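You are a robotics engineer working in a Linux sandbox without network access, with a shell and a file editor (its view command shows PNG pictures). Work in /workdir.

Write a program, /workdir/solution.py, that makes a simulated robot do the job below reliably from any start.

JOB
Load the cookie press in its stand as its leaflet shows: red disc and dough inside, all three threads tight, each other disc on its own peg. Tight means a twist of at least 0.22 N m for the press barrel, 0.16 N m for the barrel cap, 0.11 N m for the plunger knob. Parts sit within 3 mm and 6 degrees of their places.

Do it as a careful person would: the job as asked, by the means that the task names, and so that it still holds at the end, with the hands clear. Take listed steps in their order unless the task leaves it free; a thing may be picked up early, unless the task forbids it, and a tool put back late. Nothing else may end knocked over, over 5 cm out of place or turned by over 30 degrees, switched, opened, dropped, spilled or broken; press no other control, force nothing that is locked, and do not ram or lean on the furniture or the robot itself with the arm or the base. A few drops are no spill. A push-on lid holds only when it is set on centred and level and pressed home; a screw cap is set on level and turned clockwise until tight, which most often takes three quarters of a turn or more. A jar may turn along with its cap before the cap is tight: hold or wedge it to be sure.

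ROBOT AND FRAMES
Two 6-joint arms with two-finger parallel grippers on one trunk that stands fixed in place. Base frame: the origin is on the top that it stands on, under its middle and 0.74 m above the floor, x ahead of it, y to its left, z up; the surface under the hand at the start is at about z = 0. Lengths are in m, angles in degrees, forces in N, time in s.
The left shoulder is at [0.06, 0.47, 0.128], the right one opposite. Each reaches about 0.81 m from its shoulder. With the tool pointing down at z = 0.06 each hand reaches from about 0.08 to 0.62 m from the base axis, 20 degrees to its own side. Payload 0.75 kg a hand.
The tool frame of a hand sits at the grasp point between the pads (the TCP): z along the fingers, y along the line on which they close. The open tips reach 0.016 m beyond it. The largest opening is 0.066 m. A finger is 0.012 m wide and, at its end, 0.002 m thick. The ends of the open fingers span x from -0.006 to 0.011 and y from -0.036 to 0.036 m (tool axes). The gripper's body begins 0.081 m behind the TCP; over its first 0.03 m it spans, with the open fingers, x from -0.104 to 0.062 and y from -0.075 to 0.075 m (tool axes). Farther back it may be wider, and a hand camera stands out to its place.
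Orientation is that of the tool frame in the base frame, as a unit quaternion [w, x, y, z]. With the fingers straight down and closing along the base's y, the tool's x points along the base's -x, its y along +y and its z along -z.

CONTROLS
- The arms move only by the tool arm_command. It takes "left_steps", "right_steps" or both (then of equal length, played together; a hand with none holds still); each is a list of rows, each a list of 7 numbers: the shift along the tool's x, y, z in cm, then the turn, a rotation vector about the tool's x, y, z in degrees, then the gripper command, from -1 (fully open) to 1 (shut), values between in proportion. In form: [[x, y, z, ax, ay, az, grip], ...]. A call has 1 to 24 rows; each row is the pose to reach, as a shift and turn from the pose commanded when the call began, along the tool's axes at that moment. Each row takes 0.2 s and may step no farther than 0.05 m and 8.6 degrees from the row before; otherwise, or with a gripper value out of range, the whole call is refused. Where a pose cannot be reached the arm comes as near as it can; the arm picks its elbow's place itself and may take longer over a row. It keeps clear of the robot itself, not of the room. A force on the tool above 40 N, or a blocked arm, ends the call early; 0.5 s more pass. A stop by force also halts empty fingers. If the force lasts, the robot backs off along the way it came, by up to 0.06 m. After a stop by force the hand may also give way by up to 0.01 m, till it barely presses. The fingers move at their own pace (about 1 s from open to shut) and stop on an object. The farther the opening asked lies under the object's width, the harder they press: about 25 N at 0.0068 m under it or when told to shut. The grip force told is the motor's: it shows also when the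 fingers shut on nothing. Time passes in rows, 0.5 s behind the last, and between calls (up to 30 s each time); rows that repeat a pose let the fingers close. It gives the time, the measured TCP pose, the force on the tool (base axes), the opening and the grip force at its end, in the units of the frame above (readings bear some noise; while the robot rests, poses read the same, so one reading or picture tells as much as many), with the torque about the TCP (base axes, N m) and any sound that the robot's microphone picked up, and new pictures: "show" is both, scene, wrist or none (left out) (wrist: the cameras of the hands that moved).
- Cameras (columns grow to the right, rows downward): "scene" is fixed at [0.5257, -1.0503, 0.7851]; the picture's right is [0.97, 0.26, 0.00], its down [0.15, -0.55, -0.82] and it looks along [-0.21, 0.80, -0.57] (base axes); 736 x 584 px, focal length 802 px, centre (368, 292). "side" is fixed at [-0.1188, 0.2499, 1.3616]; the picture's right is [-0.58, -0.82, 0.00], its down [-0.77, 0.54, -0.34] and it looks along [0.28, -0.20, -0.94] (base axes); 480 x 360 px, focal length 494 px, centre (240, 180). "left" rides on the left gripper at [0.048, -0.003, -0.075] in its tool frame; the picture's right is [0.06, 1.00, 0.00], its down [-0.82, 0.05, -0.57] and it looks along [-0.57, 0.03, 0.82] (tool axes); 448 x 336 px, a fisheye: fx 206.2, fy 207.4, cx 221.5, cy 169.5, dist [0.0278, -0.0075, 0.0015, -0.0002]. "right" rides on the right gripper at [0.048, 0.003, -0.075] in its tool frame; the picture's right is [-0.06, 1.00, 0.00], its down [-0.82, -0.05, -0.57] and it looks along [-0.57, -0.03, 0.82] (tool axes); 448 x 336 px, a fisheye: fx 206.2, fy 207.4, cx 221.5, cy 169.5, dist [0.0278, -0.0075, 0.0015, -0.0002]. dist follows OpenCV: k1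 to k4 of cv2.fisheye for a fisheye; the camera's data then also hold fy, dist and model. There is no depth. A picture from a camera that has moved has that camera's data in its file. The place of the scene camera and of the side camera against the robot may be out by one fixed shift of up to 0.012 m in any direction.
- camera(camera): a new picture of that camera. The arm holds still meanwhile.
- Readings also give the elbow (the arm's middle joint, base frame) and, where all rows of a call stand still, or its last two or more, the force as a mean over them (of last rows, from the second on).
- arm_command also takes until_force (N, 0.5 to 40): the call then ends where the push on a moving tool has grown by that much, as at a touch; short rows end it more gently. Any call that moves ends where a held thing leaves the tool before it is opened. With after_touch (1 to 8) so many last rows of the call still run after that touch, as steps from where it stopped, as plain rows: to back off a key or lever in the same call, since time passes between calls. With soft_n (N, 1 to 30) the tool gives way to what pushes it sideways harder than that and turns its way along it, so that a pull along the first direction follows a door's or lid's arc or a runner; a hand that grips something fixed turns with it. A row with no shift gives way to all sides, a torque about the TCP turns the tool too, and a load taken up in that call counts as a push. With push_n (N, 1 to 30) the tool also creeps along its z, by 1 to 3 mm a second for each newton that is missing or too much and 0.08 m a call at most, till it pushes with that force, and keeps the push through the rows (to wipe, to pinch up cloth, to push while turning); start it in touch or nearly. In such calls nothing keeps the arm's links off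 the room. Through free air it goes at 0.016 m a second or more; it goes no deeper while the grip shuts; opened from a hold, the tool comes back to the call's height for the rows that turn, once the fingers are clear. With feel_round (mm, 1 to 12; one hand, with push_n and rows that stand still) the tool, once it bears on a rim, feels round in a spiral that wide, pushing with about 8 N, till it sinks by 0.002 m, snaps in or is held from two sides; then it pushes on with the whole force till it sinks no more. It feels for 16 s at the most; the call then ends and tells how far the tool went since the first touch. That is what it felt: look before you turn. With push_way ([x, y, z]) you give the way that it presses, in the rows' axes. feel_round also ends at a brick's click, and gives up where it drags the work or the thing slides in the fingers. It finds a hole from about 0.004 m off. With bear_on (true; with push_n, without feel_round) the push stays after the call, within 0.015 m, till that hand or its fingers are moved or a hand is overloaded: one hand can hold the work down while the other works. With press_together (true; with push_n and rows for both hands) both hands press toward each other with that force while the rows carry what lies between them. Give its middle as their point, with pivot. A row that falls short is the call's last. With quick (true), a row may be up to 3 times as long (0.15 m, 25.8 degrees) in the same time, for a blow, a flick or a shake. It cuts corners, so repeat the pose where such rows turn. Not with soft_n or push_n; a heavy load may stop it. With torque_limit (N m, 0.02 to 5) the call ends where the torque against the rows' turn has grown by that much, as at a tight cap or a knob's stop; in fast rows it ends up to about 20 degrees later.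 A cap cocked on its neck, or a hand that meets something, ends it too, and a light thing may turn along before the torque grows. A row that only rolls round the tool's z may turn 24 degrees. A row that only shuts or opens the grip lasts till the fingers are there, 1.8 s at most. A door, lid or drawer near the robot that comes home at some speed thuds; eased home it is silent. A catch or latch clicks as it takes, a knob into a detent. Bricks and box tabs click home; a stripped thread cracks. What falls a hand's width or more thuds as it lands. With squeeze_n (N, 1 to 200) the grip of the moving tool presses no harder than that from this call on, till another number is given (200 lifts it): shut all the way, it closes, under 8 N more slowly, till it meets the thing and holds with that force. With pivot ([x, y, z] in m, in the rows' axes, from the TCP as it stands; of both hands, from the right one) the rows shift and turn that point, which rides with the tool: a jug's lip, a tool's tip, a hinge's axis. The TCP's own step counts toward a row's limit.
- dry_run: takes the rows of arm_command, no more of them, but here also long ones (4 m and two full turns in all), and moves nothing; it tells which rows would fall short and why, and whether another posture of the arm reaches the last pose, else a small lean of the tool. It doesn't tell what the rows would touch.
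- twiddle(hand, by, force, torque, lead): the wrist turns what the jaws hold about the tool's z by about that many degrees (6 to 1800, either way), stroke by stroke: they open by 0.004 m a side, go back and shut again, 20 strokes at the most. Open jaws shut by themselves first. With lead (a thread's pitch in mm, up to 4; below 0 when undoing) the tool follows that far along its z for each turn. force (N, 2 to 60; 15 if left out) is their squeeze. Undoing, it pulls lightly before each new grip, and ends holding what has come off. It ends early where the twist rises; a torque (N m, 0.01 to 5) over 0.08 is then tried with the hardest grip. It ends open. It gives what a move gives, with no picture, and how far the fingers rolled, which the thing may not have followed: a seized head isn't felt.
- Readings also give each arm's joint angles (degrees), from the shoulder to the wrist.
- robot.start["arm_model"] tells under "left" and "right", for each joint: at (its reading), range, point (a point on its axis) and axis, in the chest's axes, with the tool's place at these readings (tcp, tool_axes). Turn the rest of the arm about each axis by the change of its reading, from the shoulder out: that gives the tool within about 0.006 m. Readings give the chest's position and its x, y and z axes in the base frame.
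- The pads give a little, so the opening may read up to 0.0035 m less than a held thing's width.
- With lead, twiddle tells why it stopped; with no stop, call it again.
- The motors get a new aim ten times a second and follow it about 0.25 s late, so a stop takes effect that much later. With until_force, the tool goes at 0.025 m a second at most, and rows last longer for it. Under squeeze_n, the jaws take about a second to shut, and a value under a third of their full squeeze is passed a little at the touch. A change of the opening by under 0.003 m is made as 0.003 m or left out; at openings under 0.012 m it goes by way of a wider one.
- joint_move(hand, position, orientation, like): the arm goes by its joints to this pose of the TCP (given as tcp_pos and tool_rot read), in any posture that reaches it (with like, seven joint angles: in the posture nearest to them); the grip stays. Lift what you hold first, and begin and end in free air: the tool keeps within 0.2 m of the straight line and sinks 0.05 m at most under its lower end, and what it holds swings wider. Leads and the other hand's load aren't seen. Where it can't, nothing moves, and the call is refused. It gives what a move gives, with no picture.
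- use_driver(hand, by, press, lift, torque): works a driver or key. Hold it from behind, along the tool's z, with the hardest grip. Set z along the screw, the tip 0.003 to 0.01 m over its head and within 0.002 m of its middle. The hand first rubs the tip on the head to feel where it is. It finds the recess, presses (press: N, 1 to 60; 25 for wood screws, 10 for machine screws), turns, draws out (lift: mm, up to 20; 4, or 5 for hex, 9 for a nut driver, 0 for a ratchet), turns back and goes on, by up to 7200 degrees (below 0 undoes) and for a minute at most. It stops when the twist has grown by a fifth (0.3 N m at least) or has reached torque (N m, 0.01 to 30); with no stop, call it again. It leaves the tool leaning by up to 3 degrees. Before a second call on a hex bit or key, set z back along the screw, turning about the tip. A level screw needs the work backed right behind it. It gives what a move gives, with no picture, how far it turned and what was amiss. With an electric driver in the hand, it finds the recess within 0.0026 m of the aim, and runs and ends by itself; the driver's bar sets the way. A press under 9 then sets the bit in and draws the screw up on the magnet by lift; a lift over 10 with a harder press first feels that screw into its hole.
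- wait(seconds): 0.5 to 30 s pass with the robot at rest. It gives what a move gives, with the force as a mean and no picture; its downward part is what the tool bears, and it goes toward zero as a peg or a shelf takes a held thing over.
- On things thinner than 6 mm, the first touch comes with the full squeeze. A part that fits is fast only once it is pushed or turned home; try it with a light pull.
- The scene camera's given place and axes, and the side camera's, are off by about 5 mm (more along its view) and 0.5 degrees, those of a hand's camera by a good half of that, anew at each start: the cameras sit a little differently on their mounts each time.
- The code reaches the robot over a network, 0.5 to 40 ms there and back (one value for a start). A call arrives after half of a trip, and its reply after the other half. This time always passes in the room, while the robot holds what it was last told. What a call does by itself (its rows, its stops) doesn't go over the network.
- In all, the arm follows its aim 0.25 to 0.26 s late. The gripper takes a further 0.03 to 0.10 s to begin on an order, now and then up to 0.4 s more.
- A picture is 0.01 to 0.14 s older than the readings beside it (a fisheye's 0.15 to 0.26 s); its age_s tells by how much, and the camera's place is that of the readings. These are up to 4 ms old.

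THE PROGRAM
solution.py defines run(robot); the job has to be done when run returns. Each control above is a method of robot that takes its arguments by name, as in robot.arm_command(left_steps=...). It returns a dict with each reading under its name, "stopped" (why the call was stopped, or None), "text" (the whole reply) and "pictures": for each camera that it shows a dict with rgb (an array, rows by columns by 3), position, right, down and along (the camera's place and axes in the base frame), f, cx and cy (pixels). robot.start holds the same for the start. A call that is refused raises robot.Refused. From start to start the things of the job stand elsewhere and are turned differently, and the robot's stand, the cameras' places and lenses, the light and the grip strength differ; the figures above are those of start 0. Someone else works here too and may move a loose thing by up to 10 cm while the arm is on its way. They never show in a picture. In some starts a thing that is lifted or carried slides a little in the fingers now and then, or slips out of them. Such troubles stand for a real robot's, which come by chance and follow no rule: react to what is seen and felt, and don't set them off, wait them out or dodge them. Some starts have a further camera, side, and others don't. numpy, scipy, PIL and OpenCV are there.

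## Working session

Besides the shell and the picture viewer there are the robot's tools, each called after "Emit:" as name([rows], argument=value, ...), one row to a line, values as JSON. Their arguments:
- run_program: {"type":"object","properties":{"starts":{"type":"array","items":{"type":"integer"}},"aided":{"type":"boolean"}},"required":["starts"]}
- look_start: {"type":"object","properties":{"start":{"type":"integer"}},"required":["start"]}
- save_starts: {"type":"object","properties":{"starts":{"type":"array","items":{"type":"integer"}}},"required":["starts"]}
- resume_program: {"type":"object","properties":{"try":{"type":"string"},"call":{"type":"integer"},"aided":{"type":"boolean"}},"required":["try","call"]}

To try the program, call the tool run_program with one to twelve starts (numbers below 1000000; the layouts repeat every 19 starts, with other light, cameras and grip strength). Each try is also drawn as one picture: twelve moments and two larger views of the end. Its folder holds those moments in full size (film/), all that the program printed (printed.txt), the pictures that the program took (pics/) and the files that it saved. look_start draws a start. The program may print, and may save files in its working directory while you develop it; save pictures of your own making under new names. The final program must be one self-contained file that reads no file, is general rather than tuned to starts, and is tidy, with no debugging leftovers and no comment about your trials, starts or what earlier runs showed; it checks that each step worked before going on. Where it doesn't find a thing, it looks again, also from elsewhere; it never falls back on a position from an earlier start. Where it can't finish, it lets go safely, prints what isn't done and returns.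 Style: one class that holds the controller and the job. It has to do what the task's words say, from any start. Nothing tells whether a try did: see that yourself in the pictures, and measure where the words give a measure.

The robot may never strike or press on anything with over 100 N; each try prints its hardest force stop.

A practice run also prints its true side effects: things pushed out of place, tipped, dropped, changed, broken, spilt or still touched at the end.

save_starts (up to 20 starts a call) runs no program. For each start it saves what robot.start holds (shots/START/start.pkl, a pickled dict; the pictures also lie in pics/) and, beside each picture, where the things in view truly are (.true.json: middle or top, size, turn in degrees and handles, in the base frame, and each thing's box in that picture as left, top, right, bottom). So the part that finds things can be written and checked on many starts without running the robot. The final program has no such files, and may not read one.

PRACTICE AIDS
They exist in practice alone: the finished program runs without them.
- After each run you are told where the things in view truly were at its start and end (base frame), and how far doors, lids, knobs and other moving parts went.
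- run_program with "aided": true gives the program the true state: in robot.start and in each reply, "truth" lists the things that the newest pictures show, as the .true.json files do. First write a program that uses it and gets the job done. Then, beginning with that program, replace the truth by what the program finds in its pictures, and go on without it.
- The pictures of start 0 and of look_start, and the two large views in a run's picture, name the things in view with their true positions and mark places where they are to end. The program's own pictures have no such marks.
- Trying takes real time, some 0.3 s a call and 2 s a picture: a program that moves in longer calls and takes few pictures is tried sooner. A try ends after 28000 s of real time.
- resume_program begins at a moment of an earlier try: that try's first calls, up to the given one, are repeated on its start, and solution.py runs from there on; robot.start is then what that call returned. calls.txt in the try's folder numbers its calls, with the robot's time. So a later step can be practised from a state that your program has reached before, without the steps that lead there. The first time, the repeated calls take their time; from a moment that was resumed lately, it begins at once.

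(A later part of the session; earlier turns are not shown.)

```bash
cd /workdir && wc -l src/*.py && cat build.py && cat src/a_head.py
```

```text
  212 src/a_head.py
  282 src/b_vision.py
   51 src/b_vision2.py
  356 src/c_motion.py
  144 src/d_see.py
  179 src/d_see2.py
   24 src/e_hands.py
  293 src/e_hands2.py
  161 src/f_screw.py
   77 src/g_job.py
    4 src/z_run.py
 1783 total
import sys,glob
parts=sorted(glob.glob('src/[a-y]_*.py'))
s=''.join(open(p).read() for p in parts)
open('core.py','w').write(s)
if len(sys.argv)>1: s+='\n'+open('devbase.py').read()+''.join('\n'+open(f).read() for f in sys.argv[1:])
else: s+=open('src/z_run.py').read()
open('solution.py','w').write(s)
"""Load the cookie press as its leaflet shows.

The leaflet's order is: nose ring into the stand, red disc into the ring, barrel, dough,
plunger, cap, knob, and last the blue, green and yellow discs onto their pegs.

The arms' readings are some degrees off, so each arm first calibrates itself on the stand,
whose shape is known. Parts are then found and measured with the hand cameras. Lengths are
in metres and angles in radians; poses are 4 x 4 matrices in the base frame.
"""
from contextlib import suppress
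from itertools import product
from types import SimpleNamespace

import cv2
import numpy as np
from scipy.optimize import least_squares
from scipy.spatial.transform import Rotation

DEG = np.pi / 180
UP = np.array([0.0, 0.0, 1.0])

# The arm: its six joints among the seven that are read, and its gripper.
JOINTS = [0, 1, 3, 4, 5, 6]
OPENING = 0.066
PAD = np.array([0.004, 0, 0.010])
TURNING_PAD = np.array([0.001, 0, 0.010])
CAMERA = np.array([0.048, 0, -0.075])
LEAST_BEND = 9 * DEG
# How far each joint rests from its aim after a falling and after a rising move: with no load,
# and for each metre of the lever on which the arm's weight acts.
BARE_LAG = np.array([[0.2, 0.2, 0.55, 0.2, 0.3, 0.25], [-0.2, -0.28, -0.03, -0.25, -0.18, -0.25]]) * DEG
LOAD_LAG = np.array([[0, 4.3, 1.7, 3.5, 3.8, 0], [0, 1.5, 0, 3.5, 0.4, 0]]) * DEG
# Spheres (x, y, z, radius) in the tool frame; a finger's y counts from its pad.
FINGER_SPHERES = np.array([[4, 2, 10, 4], [2, 7, -8, 9], [0, 13, -28, 16], [8, 17, -50, 20], [-14, 17, -55, 18]]) / 1e3
BODY_SPHERES = np.array([[-6, y, -98, 28] for y in (-50, -25, 0, 25, 50)] + [
    [49, 0, -78, 15], [-85, 0, -112, 31], [-48, 0, -125, 25], [0, 0, -145, 40], [0, 0, -195, 40]]) / 1e3
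FINGER_OUTLINE = np.array([[9, 0, 15], [-1, 0, 15], [-27, 7, -52], [-32, 8, -75], [-32, 90, -80], [20, 90, -80],
                           [25, 32, -57], [27, 26, -44], [19.5, 25, -37.5]]) / 1e3
MAST_SPHERES = np.array([[0, 0, 20, 55], [0, 0, 70, 45]] + [[-0.3 * z, 0, 90 + z, 28] for z in range(20, 420, 30)]) / 1e3

# The stand, with x from its well to its end peg.
STAND_HALF = np.array([0.115, 0.065])
STAND_TOP = 0.0273
WELL_X, WELL_RADIUS = -0.068, 0.032
BOSS_RADIUS, BOSS_TOP, PEG_TOP = 0.014, 0.0378, 0.055
PEGS = {"blue": (0.012, 0.032), "green": (0.012, -0.032), "yellow": (0.076, 0.0)}

# The parts, in the leaflet's order. A part's frame sits in the middle of its foot, with z along
# its axis. The pads take it at `grip`, where it is `width` wide, and part to `opening` to let go.
# Over the table, its foot meets what receives it at `rim`, has entered below `inside`, is let go
# at `release` and rests at `seat`.
PARTS = {name: SimpleNamespace(receiver=receiver, **dict(zip(
    ("radius", "height", "grip", "width", "opening", "rim", "inside", "release", "seat"), np.array(sizes) / 1e3)))
    for name, receiver, *sizes in (
        ("ring", "stand", 31, 20, 14, 62, 66, 28, 26.5, 22, 22),
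        ("red", "ring", 26, 6, 8, 52, 58, 42, 37.5, 42, 25),
        ("barrel", "ring", 26.5, 100, 65, 53, 66, 42, 39, 36, 36),
        ("dough", "barrel", 21.5, 60, 52, 41, 56, 131, 125, 91, 31),
        ("plunger", "barrel", 23, 90, 68, 12, 40, 131, 125, 91, 91),
        ("cap", "barrel", 31, 17, 9, 62, 66, 131, 128, 124, 124),
        ("knob", "plunger", 20, 31, 21, 40, 56, 181, 181.5, 177, 177),
        ("blue", "stand", 26, 6, 5, 52, 58, 55, 49, 38, 38),
        ("green", "stand", 26, 6, 5, 52, 58, 55, 49, 38, 38),
        ("yellow", "stand", 26, 6, 5, 52, 58, 55, 49, 38, 38))}
# The turned parts' outlines, as radius and height in mm from foot to top.
PROFILES = {
    "dough": [(18, 0), (21.2, 2.5), (21.3, 57.5), (18, 60)],
    "plunger": [(23, 0), (23, 7), (5.8, 7.5), (5.8, 75.5), (3.6, 77.5), (3.6, 88.5), (2.6, 89.6)],
    "cap": [(30.4, 0), (30.4, 16), (29.6, 17)],
    "knob": [(10.4, 0), (10.5, 9), (18.4, 14), (19.9, 24), (15.8, 29.8)],
    **{name: [(25.2, 0), (25.9, 1), (25.9, 5), (25.2, 6)] for name in ("red", *PEGS)}}
# How a part enters a close fit: its lean, and how far its low edge first keeps off the wall and then dips past the rim.
EASING = {"ring": (12 * DEG, 0.003, 0.0045), "red": (18 * DEG, 0.005, 0.009), "barrel": (12 * DEG, 0.005, 0.009),
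          "plunger": (8 * DEG, 0.003, 0.006), "cap": (8 * DEG, 0.003, 0.006)}
SAUCER_FLOOR, DRAINER_TOP = 0.004, 0.013
DOUGH_SQUEEZE = 4
# The cap's foot is at this height when its hole meets the tip of the plunger's rod.
ROD_ENTRY = 0.167

# While one hand turns a part by `grip` till a mean of its wrist's `readings` is `torque`, which allows for
# the joints' friction, the other keeps `base` from turning along, at `height`. Tight, the part rests at `seat`.
THREADS = {
    "barrel": SimpleNamespace(grip=0.085, turns=1.5, seat=0.031, torque=0.36, readings=2, base="ring", height=0.039,
                              pad=PAD, leans=(45, 55, 65)),
    "cap": SimpleNamespace(grip=0.009, turns=1.5, seat=0.119, torque=0.3, readings=3, base="barrel", height=0.085,
                           pad=PAD, leans=(70, 78, 85)),
    "knob": SimpleNamespace(grip=0.021, turns=6.0, seat=0.170, torque=0.055, readings=8, base="plunger", height=0.152,
                            pad=PAD - 0.004 * UP, leans=(85, -85))}
RUNNING_TORQUE = 0.33

# How far a first guess may be off, as three shifts and three turns: for the stand, for a part that lies loose, seen from afar
# or from near, one that sits in the stand, one just put there that is upright or cocked, and one between the pads (tool axes).
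STANDING = (0.01, 0.01, 0.0004, 0.003, 0.003, 0.05)
AFAR = (0.005, 0.005, 1e-4, 1e-4, 1e-4, 0.1)
NEAR = (0.005, 0.005, 0.001, 1e-4, 1e-4, 0.1)
SEATED = (0.003, 0.003, 0.0007, 0.01, 0.01, 1e-4)
UPRIGHT = (0.001, 0.001, 0.004, 0.005, 0.005, 1e-4)
COCKED = (0.001, 0.001, 0.004, 0.06, 0.06, 1e-4)
GRIPPED = (0.002, 0.0005, 0.002, 0.01, 0.08, 0.01)

# The leaflet leans away from the robot; its frame sits in the middle of its foot.
LEAFLET_HALF_WIDTH, LEAFLET_DEPTH, LEAFLET_HEIGHT = 0.21, 0.193, 0.265

# The parts of the table on which things are looked for: least and greatest x and y.
TABLE = np.array([[-0.04, -0.46], [0.66, 0.52]])
LEAFLET_AREA = np.array([[0.33, -0.22], [0.65, 0.22]])
# The table stands in a corner: how far ahead and to the left the arms may go.
ROOM = (0.73, 0.59)

ATTEMPTS = 8


class Trouble(Exception):
    """A step did not go as planned."""


# ---------------------------------------------------------------- geometry

def pose(position=(0, 0, 0), rotation=None):
    result = np.eye(4)
    result[:3, 3] = position
    if rotation is not None:
        result[:3, :3] = rotation
    return result


def turn(vector):
    """Rotation matrix of a rotation vector."""
    return cv2.Rodrigues(np.asarray(vector, float))[0]


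def turn_y(angle):
    c, s = np.cos(angle), np.sin(angle)
    return np.array([[c, 0, s], [0, 1, 0], [-s, 0, c]])


def turn_z(angle):
    c, s = np.cos(angle), np.sin(angle)
    return np.array([[c, -s, 0], [s, c, 0], [0, 0, 1]])


def nudge(x):
    """Pose of a shift x[:3] and a rotation vector x[3:]."""
    return pose(x[:3], turn(x[3:]))


def as_nudge(frame):
    return np.r_[frame[:3, 3], Rotation.from_matrix(frame[:3, :3]).as_rotvec()]


def inverse(frame):
    return pose(-frame[:3, :3].T @ frame[:3, 3], frame[:3, :3].T)


def apply(frame, points):
    return np.asarray(points) @ frame[:3, :3].T + frame[:3, 3]


def shifted(frame, shift):
    return pose(frame[:3, 3] + shift, frame[:3, :3])


def heading(vector):
    return np.arctan2(vector[1], vector[0])


def length(vector):
    return np.linalg.norm(vector, axis=-1)


def wrapped(angle):
    return (angle + np.pi) % (2 * np.pi) - np.pi


def pointing(yaw, pitch=0.0):
    """Tool axes with the fingers down, leaning by `pitch` toward the heading `yaw`."""
    return turn_z(yaw) @ turn_y(np.pi - pitch)


def grasp_frame(height, lean, pad=PAD):
    """A part's frame in the tool frame, when the pads hold it at `height` and lean from its axis."""
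    axes = pointing(0, lean)
    return inverse(pose(height * UP - axes @ pad, axes))


def on_table(x, y, yaw=0.0, z=0.0):
    return pose((x, y, z), turn_z(yaw))


def about(point, vector):
    """The motion that turns everything about a point by a rotation vector."""
    return pose(point, turn(vector)) @ pose(-point)


def middle(name, frame):
    return apply(frame, PARTS[name].height / 2 * UP)


def tilt(frame):
    return np.arccos(np.clip(frame[2, 2], -1, 1))


END_FOR_END = pose(PARTS["barrel"].height * UP, turn_y(np.pi))


def resting_poses(name):
    """The ways in which a loose part may rest over the origin, each with the headings that differ."""
    part = PARTS[name]
    if name == "barrel":
        return [(pose((-part.height / 2, 0, part.radius), turn_y(np.pi / 2)), np.arange(0, 180, 7.5) * DEG)]
    heights = (SAUCER_FLOOR, 0) if name == "dough" else (DRAINER_TOP, 0) if name == "red" or name in PEGS else (0,)
    return [(pose(z * UP), (0,)) for z in heights]
```

```bash
cd /workdir && cat src/e_hands2.py
```

```text
    def home(self, name, z):
        """A part's upright pose over its place, with its foot at the height `z`."""
        receiver = PARTS[name].receiver
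        if receiver == "stand":
            return self.stand @ on_table(*PEGS.get(name, (WELL_X, 0)), z=z)
        return on_table(*self.places[receiver][:2, 3], z=z + self.stand[2, 3])

    @staticmethod
    def clear_height(name):
        """The height at which a part's foot is well clear of all that it goes into or over."""
        return PARTS["knob" if name == "cap" else name].rim + 0.025

    def home_stance(self, arm, name, grasp, ignore=()):
        part = PARTS[name]
        rise = self.clear_height(name) - part.release
        beneath = [name] if name in PEGS else [name, *self.placed]
        return self.stance(arm, self.home(name, part.release), grasp, rise, [*beneath, *ignore], part.opening)

    def choose_grasp(self, name, frame, homeward=True):
        """The arm and grasp that best take a part from `frame` and, if `homeward`, bring it to its place."""
        part = PARTS[name]
        leans = {"barrel": (75, 65, -75), "knob": (30, 20, 40)}.get(name, (0, 15, 30, 45, -20, 58))
        frames = [frame, frame @ END_FOR_END] if name == "barrel" and not self.barrel_end_known else [frame]
        ignore = [name, "arm", *self.placed] if self.on_stand(frame) else [name, "arm"]
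        best = SimpleNamespace(cost=np.inf)
        for arm, (rank, lean), frame in product(self.arms, enumerate(leans), frames):
            grasp = grasp_frame(part.grip, lean * DEG)
            pick = self.stance(arm, frame, grasp, self.headroom(name, frame) + 0.035, ignore)
            cost = 0.4 * rank + pick.cost
            if cost < best.cost and homeward:
                cost += self.home_stance(arm, name, grasp, ["arm"]).cost
            if cost < best.cost:
                best = SimpleNamespace(cost=cost, arm=arm, grasp=grasp, frame=frame, tool=pick.tool)
        return best

    @staticmethod
    def on_tray(frame):
        return bool(0.002 < frame[2, 3] < 0.016)

    def on_stand(self, frame):
        return (np.abs(apply(inverse(self.stand), frame[:3, 3])[:2]) < STAND_HALF).all()

    @staticmethod
    def headroom(name, frame):
        """How far over its grasp the fingertips are clear of a part."""
        part = PARTS[name]
        return (part.radius if tilt(frame) > 45 * DEG else part.height - part.grip) + 0.012

    # ------------------------------------------------------------ taking and putting

    def close_in(self, arm, name, tool, heights):
        """Come down toward a grasp, following the part by eye. Returns the tool's pose for the grasp, or None."""
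        for height in heights:
            for _ in range(4):
                self.settle(arm, shifted(tool, height * UP), 0.0015)
                seen = self.sight(self.look(arm), name, NEAR)
                if seen is None:
                    return None
                corrected = seen @ inverse(self.places[name]) @ tool
                moved, tool, self.places[name] = length((corrected - tool)[:3, 3]), corrected, seen
                if moved < 0.004:
                    break
        return tool

    def take(self, name):
        """Pick a part up, if possible in a grasp that can bring it to its place. Returns the arm."""
        for _ in range(5):
            plan = self.choose_grasp(name, self.places[name])
            if np.isinf(plan.cost):
                plan = self.choose_grasp(name, self.places[name], homeward=False)
            if np.isinf(plan.cost):
                raise Trouble(f"no hand can get at the {name} part")
            arm, self.places[name] = plan.arm, plan.frame
            if self.on_tray(plan.frame):
                self.trays.append(plan.frame[:3, 3])
            low = self.headroom(name, plan.frame)
            self.park(self.other(arm))
            self.set_fingers(arm, OPENING)
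            self.travel(arm, self.solve(arm, shifted(plan.tool, (low + 0.035) * UP)))
            tool = self.close_in(arm, name, plan.tool, (low + 0.035, low))
            if tool is not None and self.grasp(arm, name, tool, low):
                return arm
            self.search(arm, name)
        raise Trouble(f"the {name} part could not be picked up")

    def grasp(self, arm, name, tool, low):
        """Go down round a part, shut the fingers and lift; False if they don't hold it."""
        part = PARTS[name]
        self.settle(arm, shifted(tool, low * UP))
        if self.sink(arm, tool) < 0.004:
            self.set_fingers(arm, 0, DOUGH_SQUEEZE if name == "dough" else 200)
            if abs(arm.gap - part.width + 0.001) < 0.004:
                arm.held, arm.grasp = name, inverse(self.tool(arm)) @ self.places[name]
                arm.grasp[1, 3] -= apply(arm.grasp, part.grip * UP)[1]
            else:
                self.set_fingers(arm, OPENING)
        self.glide(arm, shifted(tool, (low + 0.035) * UP), 0.01, free=False)
        return arm.held is not None

    def release(self, arm):
        name, arm.held = arm.held, None
        self.set_fingers(arm, PARTS[name].opening)
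        self.lift(arm, self.headroom(name, self.places[name]) + (0.045 if name == "cap" else 0.015))

    def free_spots(self, name):
        """Points of the table with room for a part, the nearest to the well first."""
        spots = table_grid(0.03, 0, np.array([[0.1, -0.3], [0.52, 0.4]])).reshape(-1, 3)
        rooms = [length(np.maximum(np.abs(apply(inverse(self.stand), spots)[:, :2]) - STAND_HALF, 0)),
                 -apply(inverse(self.leaflet), spots)[:, 0], length(spots) - 0.06]
        rooms += [length((spots - arm.shoulder)[:, :2]) - 0.12 for arm in self.arms]
        trays = self.trays + [frame[:3, 3] for frame in self.places.values() if self.on_tray(frame)]
        rooms += [length((spots - tray)[:, :2]) - 0.06 for tray in trays]
        rooms += [length((spots - middle(other, frame))[:, :2]) - self.extent(other)
                  for other, frame in self.places.items() if other != name]
        spots = spots[np.min(rooms, axis=0) > self.extent(name) + 0.025]
        return spots[np.argsort(length(spots - self.home("ring", 0)[:3, 3]))]

    @staticmethod
    def extent(name):
        part = PARTS[name]
        return np.hypot(part.radius, part.height / 2) if name == "barrel" else part.radius

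    def set_down(self, arm):
        """Put the held part on a free spot of the table from which a hand can bring it to its place."""
        name, arm.held = arm.held, None
        rest, yaws = (resting_poses(name)[0][0], np.arange(0, 360, 45) * DEG) if name == "barrel" else (pose(), (0,))
        rise, best, tool = self.headroom(name, rest) + 0.035, np.inf, None
        for rank, spot in enumerate(self.free_spots(name)[::2]):
            for yaw in yaws:
                frame = on_table(*spot[:2], yaw) @ rest
                stance = self.stance(arm, frame, arm.grasp, rise, [name, "arm"])
                if stance.cost < best and (cost := stance.cost + min(self.choose_grasp(name, frame).cost, 50)) < best:
                    best, tool = cost, stance.tool
            if best < 2 + 0.3 * rank:
                break
        arm.held = name
        if tool is None:
            raise Trouble(f"there is no room to put the {name} part down")
        self.travel(arm, self.solve(arm, shifted(tool, rise * UP)))
        self.settle(arm, shifted(tool, 0.01 * UP), 0.003)
        self.sink(arm, shifted(tool, -0.001 * UP), 0.003)
        self.release(arm)
        self.places[name] = tool @ arm.grasp

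    def lift(self, arm, rise):
        q = self.joints(arm)
        path = self.straight(arm, q, shifted(self.tool(arm), rise * UP), 0.01)
        self.follow(arm, path or [self.raised(arm, q, z) for z in np.linspace(0, rise, 6)[1:]], free=False)

    def carrying(self, arm, frame, yaw):
        """The tool's pose that has the held part upright at `frame`, with the hand's heading `yaw`."""
        tool = pose(frame[:3, 3]) @ inverse(arm.grasp)
        return about(frame[:3, 3], (yaw + np.pi / 2 - heading(tool[:3, 1])) * UP) @ tool

    def ease(self, arm, tool, depth):
        """Enter a close fit edge first: dip one edge past the rim, slide till it bears, and come upright.

        `tool` has the held part upright with its foot at the rim. The fingers don't fit into the ring
        beside the red disc, so that is left leaning, with its low half inside.
        """
        name, foot = arm.held, apply(tool, arm.grasp[:3, 3])
        (lean, back, dip), outward = EASING[name], -1 if name == "cap" else 1
        keys = [(lean, -back, 0.004), (lean, -back, -0.7 * dip), (lean, 0.0015, -dip)]
        keys += [] if name == "red" else [(0, 0.0015, -min(dip, depth)), (0, 0.0005, -depth)]
        keys = np.vstack([keys[:1]] + [np.linspace(a, b, 5)[1:] for a, b in zip(keys, keys[1:])])
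        options = []
        for share, way in product((1, 0.65), np.cross(tool[:3, 1], UP) * [[1], [-1]]):
            poses = [shifted(about(foot + PARTS[name].radius * way, share * angle * np.cross(UP, way)) @ tool,
                             outward * slide * way + z * UP) for angle, slide, z in keys]
            path = [self.solve(arm, each, self.joints(arm), bend=0.5 * LEAST_BEND) for each in poses]
            if all(q is not None for q in path):
                room = self.clearance(arm, path[8:9], [name, *self.placed], landing=True)[0]
                options.append((min(room, 0.02) + 0.01 * path[0][2] + 0.1 * share, poses, path))
        if not options:
            return self.sink(arm, shifted(tool, -depth * UP), 0.002)
        _, poses, path = max(options, key=lambda option: option[0])
        self.settle(arm, poses[0], 0.001, point=arm.grasp[:3, 3])
        self.follow(arm, path[1:], free=False)
        return self.sink(arm, poses[-1], 0.002)

    def enter(self, arm, yaw, offset, rim, floor, eased):
        """Lower the held part from over `rim` toward `floor`. Returns the height at which its foot then shows."""
        name = arm.held
        self.settle(arm, self.carrying(arm, self.home(name, rim + 0.012), yaw), 0.004)
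        self.sight_held(arm)
        if self.stand_has_moved(arm):
            return np.inf
        if name == "knob":
            self.sight_rod(arm)
        if name == "red":
            with suppress(Trouble):
                self.sight_placed(self.without(arm.view, [name]), "ring")
        tool = shifted(self.carrying(arm, self.home(name, rim), yaw), offset)
        if eased:
            self.ease(arm, tool, rim - floor)
        else:
            self.settle(arm, shifted(tool, 0.005 * UP), point=arm.grasp[:3, 3])
            self.sink(arm, shifted(tool, (floor - rim) * UP), 0.002)
        foot = self.sight_foot(arm)
        if name == "barrel" and foot > PARTS[name].inside:
            self.lift(arm, 0.003)
            self.send(arm, [arm.aim] * 4, push_n=10, feel_round=5, push_way=(-self.forward(arm, arm.aim)[2, :3]).tolist())
            foot = self.sight_foot(arm)
        return foot

    def sight_foot(self, arm):
        """The height at which the held part's foot shows; of the leaning red disc, its low edge."""
        self.sight_held(arm)
        frame = self.places[arm.held]
        return frame[2, 3] - self.stand[2, 3] - (PARTS["red"].radius * np.sin(tilt(frame)) if arm.held == "red" else 0)

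    def barrel_has_caught(self, arm):
        """Only one end of the barrel is caught by the ring's thread; the other hand's camera sees how deep it is."""
        watcher = self.other(arm)
        view = self.view_stand(watcher, np.array([WELL_X, 0, 0.06]), (30, 15, 45, 0))
        self.park(watcher)
        past = hide(view, apply(shifted(self.places["barrel"], 0.012 * UP), hull_points("barrel")))
        aside = length(self.sight_placed(past, "ring") - self.places["barrel"][:2, 3])
        caught, sunk, rim = PARTS["barrel"].seat, THREADS["barrel"].seat, PARTS["barrel"].rim
        seen = best_supported(fit([view], part_shape("barrel"), self.home("barrel", z), (4e-4, 4e-4, 0.004, 0.03, 0.03, 1e-4), (2.5, 2.5))
                              for z in (caught, sunk, rim))
        foot = seen.pose[2, 3] - self.stand[2, 3]
        if aside > 0.008 or foot > rim - 0.002 or not shows("barrel", seen):
            raise Trouble("the barrel is not in the ring")
        return foot > (caught + sunk) / 2

    def knob_has_caught(self, arm):
        """Raised and moved from side to side, a knob that has caught its thread takes the rod along."""
        tool, rod = self.tool(arm), []
        for aside in (0, 0.004, -0.004, 0):
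            self.glide(arm, shifted(tool, 0.016 * UP + aside * tool[:3, 1]), 0.004, free=False)
            if aside:
                self.look(arm)
                rod.append(self.sight_rod(arm))
        caught = length(rod[0] - rod[1]) > 0.0012
        if caught:
            self.places["plunger"][:3, 3] = np.mean(rod, axis=0)
            self.sink(arm, tool, 0.004)
        return caught

    def insert(self, arm):
        """Bring the held part to its place and let it go."""
        name, yaw = arm.held, None
        part = PARTS[name]
        floor = THREADS[name].seat - 0.003 if name == "barrel" else max(part.release - 0.001, part.rim - 0.012)
        step = 0.0012 if name == "knob" else 0.0015
        for ahead, aside in ((0, 0), (0, 0), (1, 0), (-1, 0), (0, 1), (0, -1), (2, 0), (-2, 0), (1, 1), (-1, -1), (1, -1), (-1, 1)):
            if yaw is None:
                self.sight_held(arm)
                yaw = self.aim_at_home(arm)
                above = self.carrying(arm, self.home(name, self.clear_height(name)), yaw)
                self.travel(arm, self.solve(arm, above, bend=0.5 * LEAST_BEND))
            offset = turn_z(yaw) @ (ahead, aside, 0) * step
            foot = self.enter(arm, yaw, offset, ROD_ENTRY, ROD_ENTRY - 0.016, False) if name == "cap" else 0
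            if foot < ROD_ENTRY - 0.012:
                foot = self.enter(arm, yaw, offset, part.rim, floor, name in EASING)
            if foot < part.inside and (name != "knob" or self.knob_has_caught(arm)):
                break
            self.lift(arm, self.clear_height(name) - self.places[name][2, 3])
            if np.isinf(foot) or name != "knob":
                yaw = None
        else:
            raise Trouble(f"the {name} part does not go into its place")
        if name == "barrel" and not self.barrel_has_caught(arm):
            self.lift(arm, 0.04)
            arm.grasp, self.barrel_end_known = arm.grasp @ END_FOR_END, True
            raise Trouble("the barrel's thread did not catch, so its other end goes down")
        self.sink(arm, shifted(self.tool(arm), min(self.home(name, part.release)[2, 3] - self.places[name][2, 3], 0) * UP))
        self.release(arm)

    def aim_at_home(self, arm):
        """Measure what is to receive the held part, and return the heading that the hand is to have there."""
        name = arm.held
        part = PARTS[name]
        stance = self.home_stance(arm, name, arm.grasp)
        if not np.isinf(stance.cost):
            point = np.array([*PEGS.get(name, (WELL_X, 0)), min(part.rim, 0.12)])
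            view = self.view_stand(arm, point, (0, 15, 30, 45), heading(stance.tool[:3, 1]) - np.pi / 2)
            if name == "knob":
                self.places["plunger"][:2, 3] = self.sight_placed(view, "cap")
                self.sight_rod(arm)
            elif name == "barrel":
                # A ring that has left the well hangs on the barrel's thread, and goes back with it.
                self.places["ring"] = self.home("ring", PARTS["ring"].seat)
                with suppress(Trouble):
                    self.sight_placed(view, "ring")
            elif part.receiver != "stand":
                self.sight_placed(view, part.receiver)
            stance = self.home_stance(arm, name, arm.grasp)
        if np.isinf(stance.cost):
            raise Trouble(f"the {arm.name} hand cannot bring the {name} part to its place")
        return heading(stance.tool[:3, 1]) - np.pi / 2
```

```bash
cd /workdir && cat src/d_see.py src/d_see2.py src/e_hands.py
```

```text
    # ------------------------------------------------------------ seeing

    def look(self, arm):
        """A picture from a hand's camera, taken at rest."""
        self.note(self.robot.wait(seconds=0.5))
        picture = self.robot.camera(camera=arm.name)["pictures"][arm.name]
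        axes = Rotation.from_matrix(np.c_[picture["right"], picture["down"], picture["along"]]).as_matrix()
        view = SimpleNamespace(
            arm=arm, read=arm.read, rgb=picture["rgb"], margin=3 if arm.calibrated else 9,
            seat=inverse(self.forward(arm, arm.read)) @ pose(picture["position"], axes),
            focal=np.array([picture["f"], picture["fy"]]), centre=np.array([picture["cx"], picture["cy"]]),
            lens=np.r_[picture["dist"][::-1], 1.0])
        view.pose = self.camera_pose(view, arm.offsets, arm.mount)
        view.tool = self.tool(arm)
        view.free = open_pixels(view, view.tool, arm.gap)
        view.rgb = balanced(view.rgb, view.free)
        arm.view = view
        return view

    def camera_pose(self, view, offsets, mount):
        return self.forward(view.arm, view.read + offsets) @ view.seat @ nudge(mount)

    def viewpoint(self, arm, target, axes, distance, sight=(-0.27, 0, 0.96)):
        """A clear posture with these tool axes that has a point along `sight` from the camera, or None."""
        q = self.solve(arm, pose(target - axes @ (CAMERA + distance * np.array(sight)), axes))
        return q if q is not None and abs(q[4]) > 15 * DEG and self.clearance(arm, [q])[0] > 0.025 else None

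    def overlook(self, arm, target, distances, pitches=(0, 15, 30, 45, -20), yaw=None):
        """A picture of a point, taken past the fingers and past what they hold."""
        yaw = self.bearing(arm, target) if yaw is None else yaw
        sights = [(-0.1, 0.56, 0.82), (-0.1, -0.56, 0.82)] if arm.held else [(-0.27, 0, 0.96)]
        for aside, pitch, distance, sight in product((0, 30, -30, 60, -60), pitches, distances, sights):
            q = self.viewpoint(arm, target, pointing(yaw + aside * DEG, pitch * DEG), distance, sight)
            if q is not None:
                self.travel(arm, q)
                arm.view = self.without(self.look(arm), [arm.held] if arm.held else [])
                return arm.view
        raise Trouble(f"the {arm.name} camera has no view of {target.round(2)}")

    def without(self, view, names):
        for name in names:
            view = hide(view, apply(self.places[name], hull_points(name)))
        return view

    def bearing(self, arm, point):
        return heading(point[:2] - arm.shoulder[:2])

    def sight_stand(self, view, guess=None):
        """The stand's pose as one picture shows it, or None."""
        if guess is None:
            guess = stand_guess(view)
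            guesses, reaches = [guess, guess @ on_table(0, 0, np.pi)], (14, 10, 6, 4, 2.5, 2.5)
        else:
            guesses, reaches = [guess], (10, 6, 4, 2.5, 2.5)
        fits = [fit([view], stand_shape, each, [0.02] * 3 + [0.08] * 3, reaches) for each in guesses]
        best = best_supported(fits)
        return best if best.support > 85 and best.share > 0.72 else None

    def adjust(self, sightings):
        """Fit joint offsets, camera mounts and the stand's place to its sightings; returns how far each is off."""
        stand = self.stand
        spread = np.r_[np.tile(np.r_[np.array([1, 1, 1.5, 3, 3, 3]) * DEG, 0.002, 0.002, 0.003, [0.4 * DEG] * 3], 2), 1, 1, 1]

        def errors(x):
            frame = on_table(*x[24:26]) @ stand @ on_table(0, 0, x[26])
            rows = []
            for view, seen, weight in sightings:
                own = x[:12] if view.arm is self.arms[0] else x[12:24]
                measured = self.camera_pose(view, own[:6], own[6:]) @ seen
                error = weight @ np.r_[frame[:3, 3] - measured[:3, 3], as_nudge(frame @ inverse(measured))[3:]]
                rows.append(error / (1 + error @ error / 30) ** 0.25)
            return np.r_[np.concatenate(rows), x / spread]

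        start = np.r_[np.concatenate([np.r_[arm.offsets, arm.mount] for arm in self.arms]), 0, 0, 0]
        result = least_squares(errors, start, x_scale=np.minimum(spread, 0.01), max_nfev=12)
        for arm, own in zip(self.arms, result.x[:24].reshape(2, 12)):
            arm.offsets, arm.mount = own[:6], own[6:]
        self.stand = on_table(*result.x[24:26]) @ stand @ on_table(0, 0, result.x[26])
        return np.array([length((self.camera_pose(view, view.arm.offsets, view.arm.mount) @ seen - self.stand)[:2, 3])
                         for view, seen, _ in sightings])

    def record(self, view, sighting):
        """What `adjust` needs of a sighting: the stand in the camera's frame and the weight of that."""
        floor = np.diag([0.00015] * 3 + [0.05 * DEG] * 3) ** 2
        spread = np.linalg.inv(sighting.information + np.eye(6)) + floor
        return view, inverse(view.pose) @ sighting.pose, np.linalg.cholesky(np.linalg.inv(spread)).T

    def find_stand(self, arm):
        """Look over the table from one place after another till the stand shows whole."""
        targets = [np.array([x, y * arm.side, 0]) for x, y in ((0.27, 0), (0.25, 0.12), (0.35, 0), (0.17, 0), (0.3, -0.1), (0.3, 0.25))]
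        if self.stand is not None:
            targets.insert(0, self.stand[:3, 3])
        for target in targets:
            for _ in range(2):
                postures = [self.viewpoint(arm, target, pointing(self.bearing(arm, target), pitch * DEG), distance)
                            for pitch in (0, 10, 20, 30) for distance in (0.3, 0.26, 0.34)]
                postures = [q for q in postures if q is not None]
                if not postures:
                    break
                self.travel(arm, postures[0])
                view = self.look(arm)
                sighting = self.sight_stand(view)
                if sighting:
                    return view, sighting
                target = stand_guess(view)[:3, 3]
        raise Trouble("the stand is not to be seen")

    def show_stand(self, arm, sightings):
        """Show a hand's camera the stand from many sides; False if the stand has moved meanwhile."""
        for spin, pitch, lean in ((0, 10, 25), (60, 30, 10), (115, 5, 0), (60, 0, -15), (0, 40, 0), (0, -8, 0),
                                  (-60, 0, 15), (-115, 5, 0), (-60, 30, -10), (0, 10, -25)):
            target = apply(self.stand, STAND_TOP * UP)
            postures = [self.viewpoint(arm, target, turn_z(self.bearing(arm, target)) @ turn((lean * DEG, 0, 0))
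                                       @ pointing(0, (pitch + more) * DEG) @ turn_z(spin * DEG), distance)
                        for more in (0, 8, 16, 24) for distance in (0.23, 0.26, 0.3)]
            postures = [q for q in postures if q is not None]
            if postures:
                self.travel(arm, postures[0])
                view = self.look(arm)
                sighting = self.sight_stand(view, self.stand) or self.sight_stand(view)
                if sighting:
                    sightings.append(self.record(view, sighting))
                    if self.adjust(sightings).max() > 0.012:
                        return False
        return sum(view.arm is arm for view, _, _ in sightings) > 5

    def calibrate(self):
        """Learn how the readings are off. The first arm also looks last, to be sure that the stand kept still."""
        for _ in range(5):
            sightings = []
            for turn_number, arm in enumerate(self.arms + self.arms[:1]):
                self.park(self.other(arm))
                view, sighting = self.find_stand(arm)
                if not sightings:
                    self.stand = on_table(*sighting.pose[:2, 3], heading(sighting.pose[:, 0]))
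                sightings.append(self.record(view, sighting))
                misfits = self.adjust(sightings)
                if turn_number == 2 and misfits[-1] < 0.002 and np.sort(misfits)[-3] < 0.002:
                    return
                if turn_number == 2 or not self.show_stand(arm, sightings):
                    break
                arm.calibrated = True
        raise Trouble("the arms could not be calibrated")

    # ------------------------------------------------------------ finding and measuring things

    def survey(self, shift=0.0):
        """Look over the whole table and find the leaflet and every loose part."""
        views = []
        for arm in self.arms:
            self.park(self.other(arm))
            for x, y in ((0.56, 0), (0.5, 0.1), (0.5, 0.3), (0.3, 0.3), (0.3, 0.1), (0.1, 0.1), (0.1, 0.28)):
                with suppress(Trouble):
                    target = np.array([x + shift, (y + shift) * arm.side, 0])
                    views.append(self.overlook(arm, target, (0.32, 0.36), (0, 10, 20, 30, 40, 50, -20, -30)))
        if self.leaflet is None:
            guesses = likely_poses(views, leaflet_shape, pose(), np.arange(-14, 15, 2) * DEG, LEAFLET_AREA, 0.004)
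            fits = [fit(views, leaflet_shape, guess, (0.01, 0.02, 1e-4, 1e-4, 1e-4, 0.05)) for _, guess in guesses]
            self.leaflet = best_supported(fits).pose
        loose = [name for name in PARTS if name not in self.placed and all(arm.held != name for arm in self.arms)]
        missing = [name for name in loose if not self.spot(views, name)]
        discs = [frame[:2, 3] for name, frame in self.places.items() if name != "dough" and self.on_tray(frame)]
        if len(discs) > 1:
            self.rails = np.linalg.svd(discs - np.mean(discs, axis=0))[2][0]
        return missing

    def spot(self, views, name, bounds=TABLE):
        """Search pictures for a loose part and note its place; False if it isn't there."""
        across, up = np.meshgrid(np.linspace(-1, 1, 9), np.linspace(0, 1, 7))
        sheet = np.stack([up * LEAFLET_DEPTH, across * LEAFLET_HALF_WIDTH, up * LEAFLET_HEIGHT], axis=-1).reshape(-1, 3)
        views = [self.without(hide(view, apply(self.leaflet, sheet)), self.placed) for view in views]
        shape, best, place = part_shape(name), 0.65, None
        for rank, (rest, yaws) in enumerate(resting_poses(name)):
            for score, guess in likely_poses(views, shape, rest, yaws, bounds, count=8):
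                centre = middle(name, guess)
                rim = circle(0.028, min(centre[2], 0.015), None, centre=centre[:2], count=12).points
                showing = [view for view in views if sample(view.free, project(view, rim)[None]).mean() > 0.8]
                fits = [fit([view], shape, guess, AFAR, (4, 2.5, 2.5), pose(centre))
                        for view in sorted(showing, key=lambda view: length(view.pose[:3, 3] - centre))[:3]]
                if fits:
                    scatter = length(np.std([each.pose[:3, 3] for each in fits], axis=0))
                    merit = np.mean([each.share for each in fits]) + 0.3 * score - 15 * scatter - 0.05 * rank
                    if merit > best:
                        best, place = merit, best_supported(fits).pose
        if place is None:
            return False
        if name == "barrel" and place[:3, 2] @ self.places.get(name, place)[:3, 2] < 0:
            place = place @ END_FOR_END
        self.places[name] = place
        self.lost.discard(name)
        return True

    def search(self, arm, name):
        """Find a part that isn't where it was: first near there, then all over the table."""
        with suppress(Trouble, KeyError):
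            centre = middle(name, self.places[name]) * (1, 1, 0)
            views = [self.look(arm), self.overlook(arm, centre, (0.3, 0.26, 0.34))]
            if self.spot(views, name, centre[:2] + [[-0.16], [0.16]]):
                return
        if all(name in self.survey(shift) for shift in (0.0, 0.05, -0.05)):
            raise Trouble(f"the {name} part is not to be seen")

    def fit_part(self, view, name, doubt):
        return best_supported(fit([view], part_shape(name), self.places[name], doubt, reaches)
                              for reaches in ((5, 2.5, 2.5), (14, 8, 4, 2.5, 2.5)))

    def sight(self, view, name, doubt):
        """A part's pose as a picture shows it, or None if it isn't near its place."""
        seen = self.fit_part(view, name, doubt)
        return seen.pose if shows(name, seen) else None

    def sight_held(self, arm):
        """Measure how the held part sits between the pads, where it may have slid or turned."""
        view = self.look(arm)
        shape = held_dough_shape(arm.grasp[1, :3], arm.gap) if arm.held == "dough" else part_shape(arm.held)
        pads, grasp = view.tool @ pose(PAD), pose(-PAD) @ arm.grasp
        fits = [fit([view], shape, pads @ grasp, GRIPPED, (6, 3, 2.5), pads)]
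        if fits[0].share < 0.85:
            slides = 0.005 * np.array([(0, 0, 0), (1, 0, 0), (-1, 0, 0), (0, 0, 1), (0, 0, -1), (0, 0, 2)])
            fits += [fit([view], shape, pads @ pose(slide, turn_y(angle * DEG)) @ grasp, GRIPPED, (8, 4, 2.5), pads)
                     for slide, angle in product(slides, (0, -12, 12, -24, 24))]
        changes = [as_nudge(inverse(pads) @ each.pose @ inverse(grasp)) for each in fits]
        best = fits[np.argmax([each.share - 8 * length(x[:3]) - 0.25 * length(x[3:]) for each, x in zip(fits, changes)])]
        if shows(arm.held, best):
            arm.grasp, self.places[arm.held] = inverse(view.tool) @ best.pose, best.pose

    def sight_rod(self, arm):
        """Measure the plunger's rod across the line of sight of the last picture, and return its place."""
        view, frame = self.without(arm.view, [arm.held]), self.places["plunger"]
        pivot = on_table(*frame[:2, 3], heading(frame[:3, 3] - view.pose[:3, 3]))
        seen = fit([view], rod_shape, frame, (1e-4, 0.003, 1e-4, 1e-4, 1e-4, 1e-4), (9, 5, 2.5, 2.5), pivot)
        if seen.support > 3:
            self.places["plunger"] = seen.pose
        return self.places["plunger"][:3, 3].copy()

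    def fit_stand(self, view):
        view, level = self.without(view, self.placed), on_table(*self.stand[:2, 3], heading(self.stand[:, 0]))
        return best_supported(fit([view], stand_shape, level, STANDING, reaches) for reaches in ((3, 2.5, 2.5), (8, 4, 2.5, 2.5)))

    def stand_has_moved(self, arm):
        """Whether the last picture, taken past a held part, shows that the stand isn't at its place."""
        seen = self.fit_stand(self.without(arm.view, [arm.held]))
        return seen.visible > 20 and (seen.share < 0.4 or length((seen.pose - self.stand)[:2, 3]) > 0.008)

    def track_stand(self, view):
        """Update the place of the stand and of all that is on it; False if it isn't near its place."""
        seen = self.fit_stand(view)
        if seen.share < 0.65 or seen.support < 15:
            return False
        self.move_stand(seen.pose)
        return True

    def move_stand(self, frame):
        stand = on_table(*frame[:2, 3], heading(frame[:, 0]), frame[2, 3])
        for name in self.placed:
            self.places[name] = stand @ inverse(self.stand) @ self.places[name]
        self.stand = stand

    def search_stand(self, arm):
        """Look from farther off for a stand that has been moved, with all that is on it."""
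        before = self.stand
        for shift in 0.08 * np.array([(0, 0, 0), (1, 0, 0), (-1, 0, 0), (0, 1, 0), (0, -1, 0)]):
            with suppress(Trouble):
                view = self.overlook(arm, before[:3, 3] + shift, (0.33, 0.3, 0.27), (0, 10, 20, 30, 40))
                guess, best, found = stand_guess(view), 0.65, before
                for each in (guess, guess @ on_table(0, 0, np.pi)):
                    self.move_stand(each)
                    seen = self.fit_stand(view)
                    merit = seen.share + 0.05 * each[:3, 0] @ before[:3, 0]
                    if seen.support > 35 and merit > best:
                        best, found = merit, seen.pose
                self.move_stand(found)
                if found is not before:
                    return
        raise Trouble("the stand is not to be seen")

    def view_stand(self, arm, point, pitches, yaw=None):
        """A close picture of a point of the stand's frame, wherever the stand may have got to."""
        for distance in (0.17, 0.2, 0.23):
            view = self.overlook(arm, apply(self.stand, point), distance + np.array([0, 0.03, 0.07, 0.11]), pitches, yaw)
            if self.track_stand(view):
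                return view
            self.search_stand(arm)
        raise Trouble("the stand does not keep its place")

    def sight_placed(self, view, name):
        """Measure a part that is in the stand, and return the middle of its top."""
        seen = self.sight(view, name, SEATED)
        if seen is None:
            raise Trouble(f"the {name} part is not in its place")
        self.places[name][:2, 3] = apply(seen, PARTS[name].height * UP)[:2]
        return self.places[name][:2, 3].copy()

    def is_seated(self, arm, name):
        """Look whether a part sits in its place, in doubt from a second side. If it lies near it instead, that is noted."""
        part = PARTS[name]
        seat = THREADS[name].seat if name in self.tight else part.seat
        point = np.array([*PEGS.get(name, (WELL_X, 0)), seat + part.height / 2])
        for aside in (0, 50 * DEG * arm.side):
            view = self.view_stand(arm, point, (30, 15, 45, 0), self.bearing(arm, apply(self.stand, point)) + aside)
            self.places[name] = self.home(name, seat)
            if self.shows_seated(view, name):
                return True
        return False

    def shows_seated(self, view, name):
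        """The red disc may still hang aslant: the barrel's rim presses it down, or else cannot reach its own seat."""
        frame = self.places[name]
        if name == "red":
            return tint(view, "red", shifted(frame, PARTS[name].height * UP), 0.019) > 0.5
        if name == "dough":
            return tint(view, "red", frame, 0.019) < 0.16 and tint(view, "wood", shifted(frame, PARTS[name].height * UP), 0.01) > 0.15
        upright, cocked = (self.fit_part(view, name, doubt) for doubt in (UPRIGHT, COCKED))
        seen = upright if upright.support > 0.85 * cocked.support else cocked
        if not shows(name, seen):
            return False
        error = (seen.pose - frame)[:3, 3]
        play = 0.0035 if name in ("ring", "barrel") else 0.006
        if length(error[:2]) < play and abs(error[2]) < 0.0045 and tilt(seen.pose) < 5 * DEG:
            return True
        self.places[name] = seen.pose
        return False

    # ------------------------------------------------------------ choosing grasps

    def stance(self, arm, frame, grasp, rise, ignore, gap=OPENING):
        """The best tool pose for holding a part at `frame`, with a free way up by `rise`, and its cost.

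        On the drainer, fingers that close along its rails would land on them.
        """
        rails = self.rails * (abs(frame[2, 3] - DRAINER_TOP) < 0.003)
        best = SimpleNamespace(cost=np.inf)
        for spin in np.arange(0, 360, 15) * DEG:
            tool = frame @ on_table(0, 0, spin) @ inverse(grasp)
            path = [self.solve(arm, shifted(tool, z * UP)) for z in (0, rise / 2, rise)]
            if abs(tool[2, 1]) > 0.2 or any(q is None for q in path):
                continue
            q = np.array(path)
            cost = (0.8 * np.abs(q[:, 3]).max() + 0.25 * np.abs(q[:, 5]).max() + 6 * max(abs(rails @ tool[:2, 1]) - 0.55, 0)
                    + 6 * max(25 * DEG - np.abs(q[:, 4]).min(), 0) + 2 * max(30 * DEG - q[:, 2].min(), 0))
            if cost < best.cost and np.ptp(q, axis=0).max() < 50 * DEG:
                room = self.clearance(arm, path, ignore, gap, landing=True).min()
                cost += 150 * max(0.015 - room, 0) if room > 0.001 else np.inf
                if cost < best.cost:
                    best = SimpleNamespace(cost=cost, tool=tool, spin=spin, q=path[0], room=room)
        return best
```

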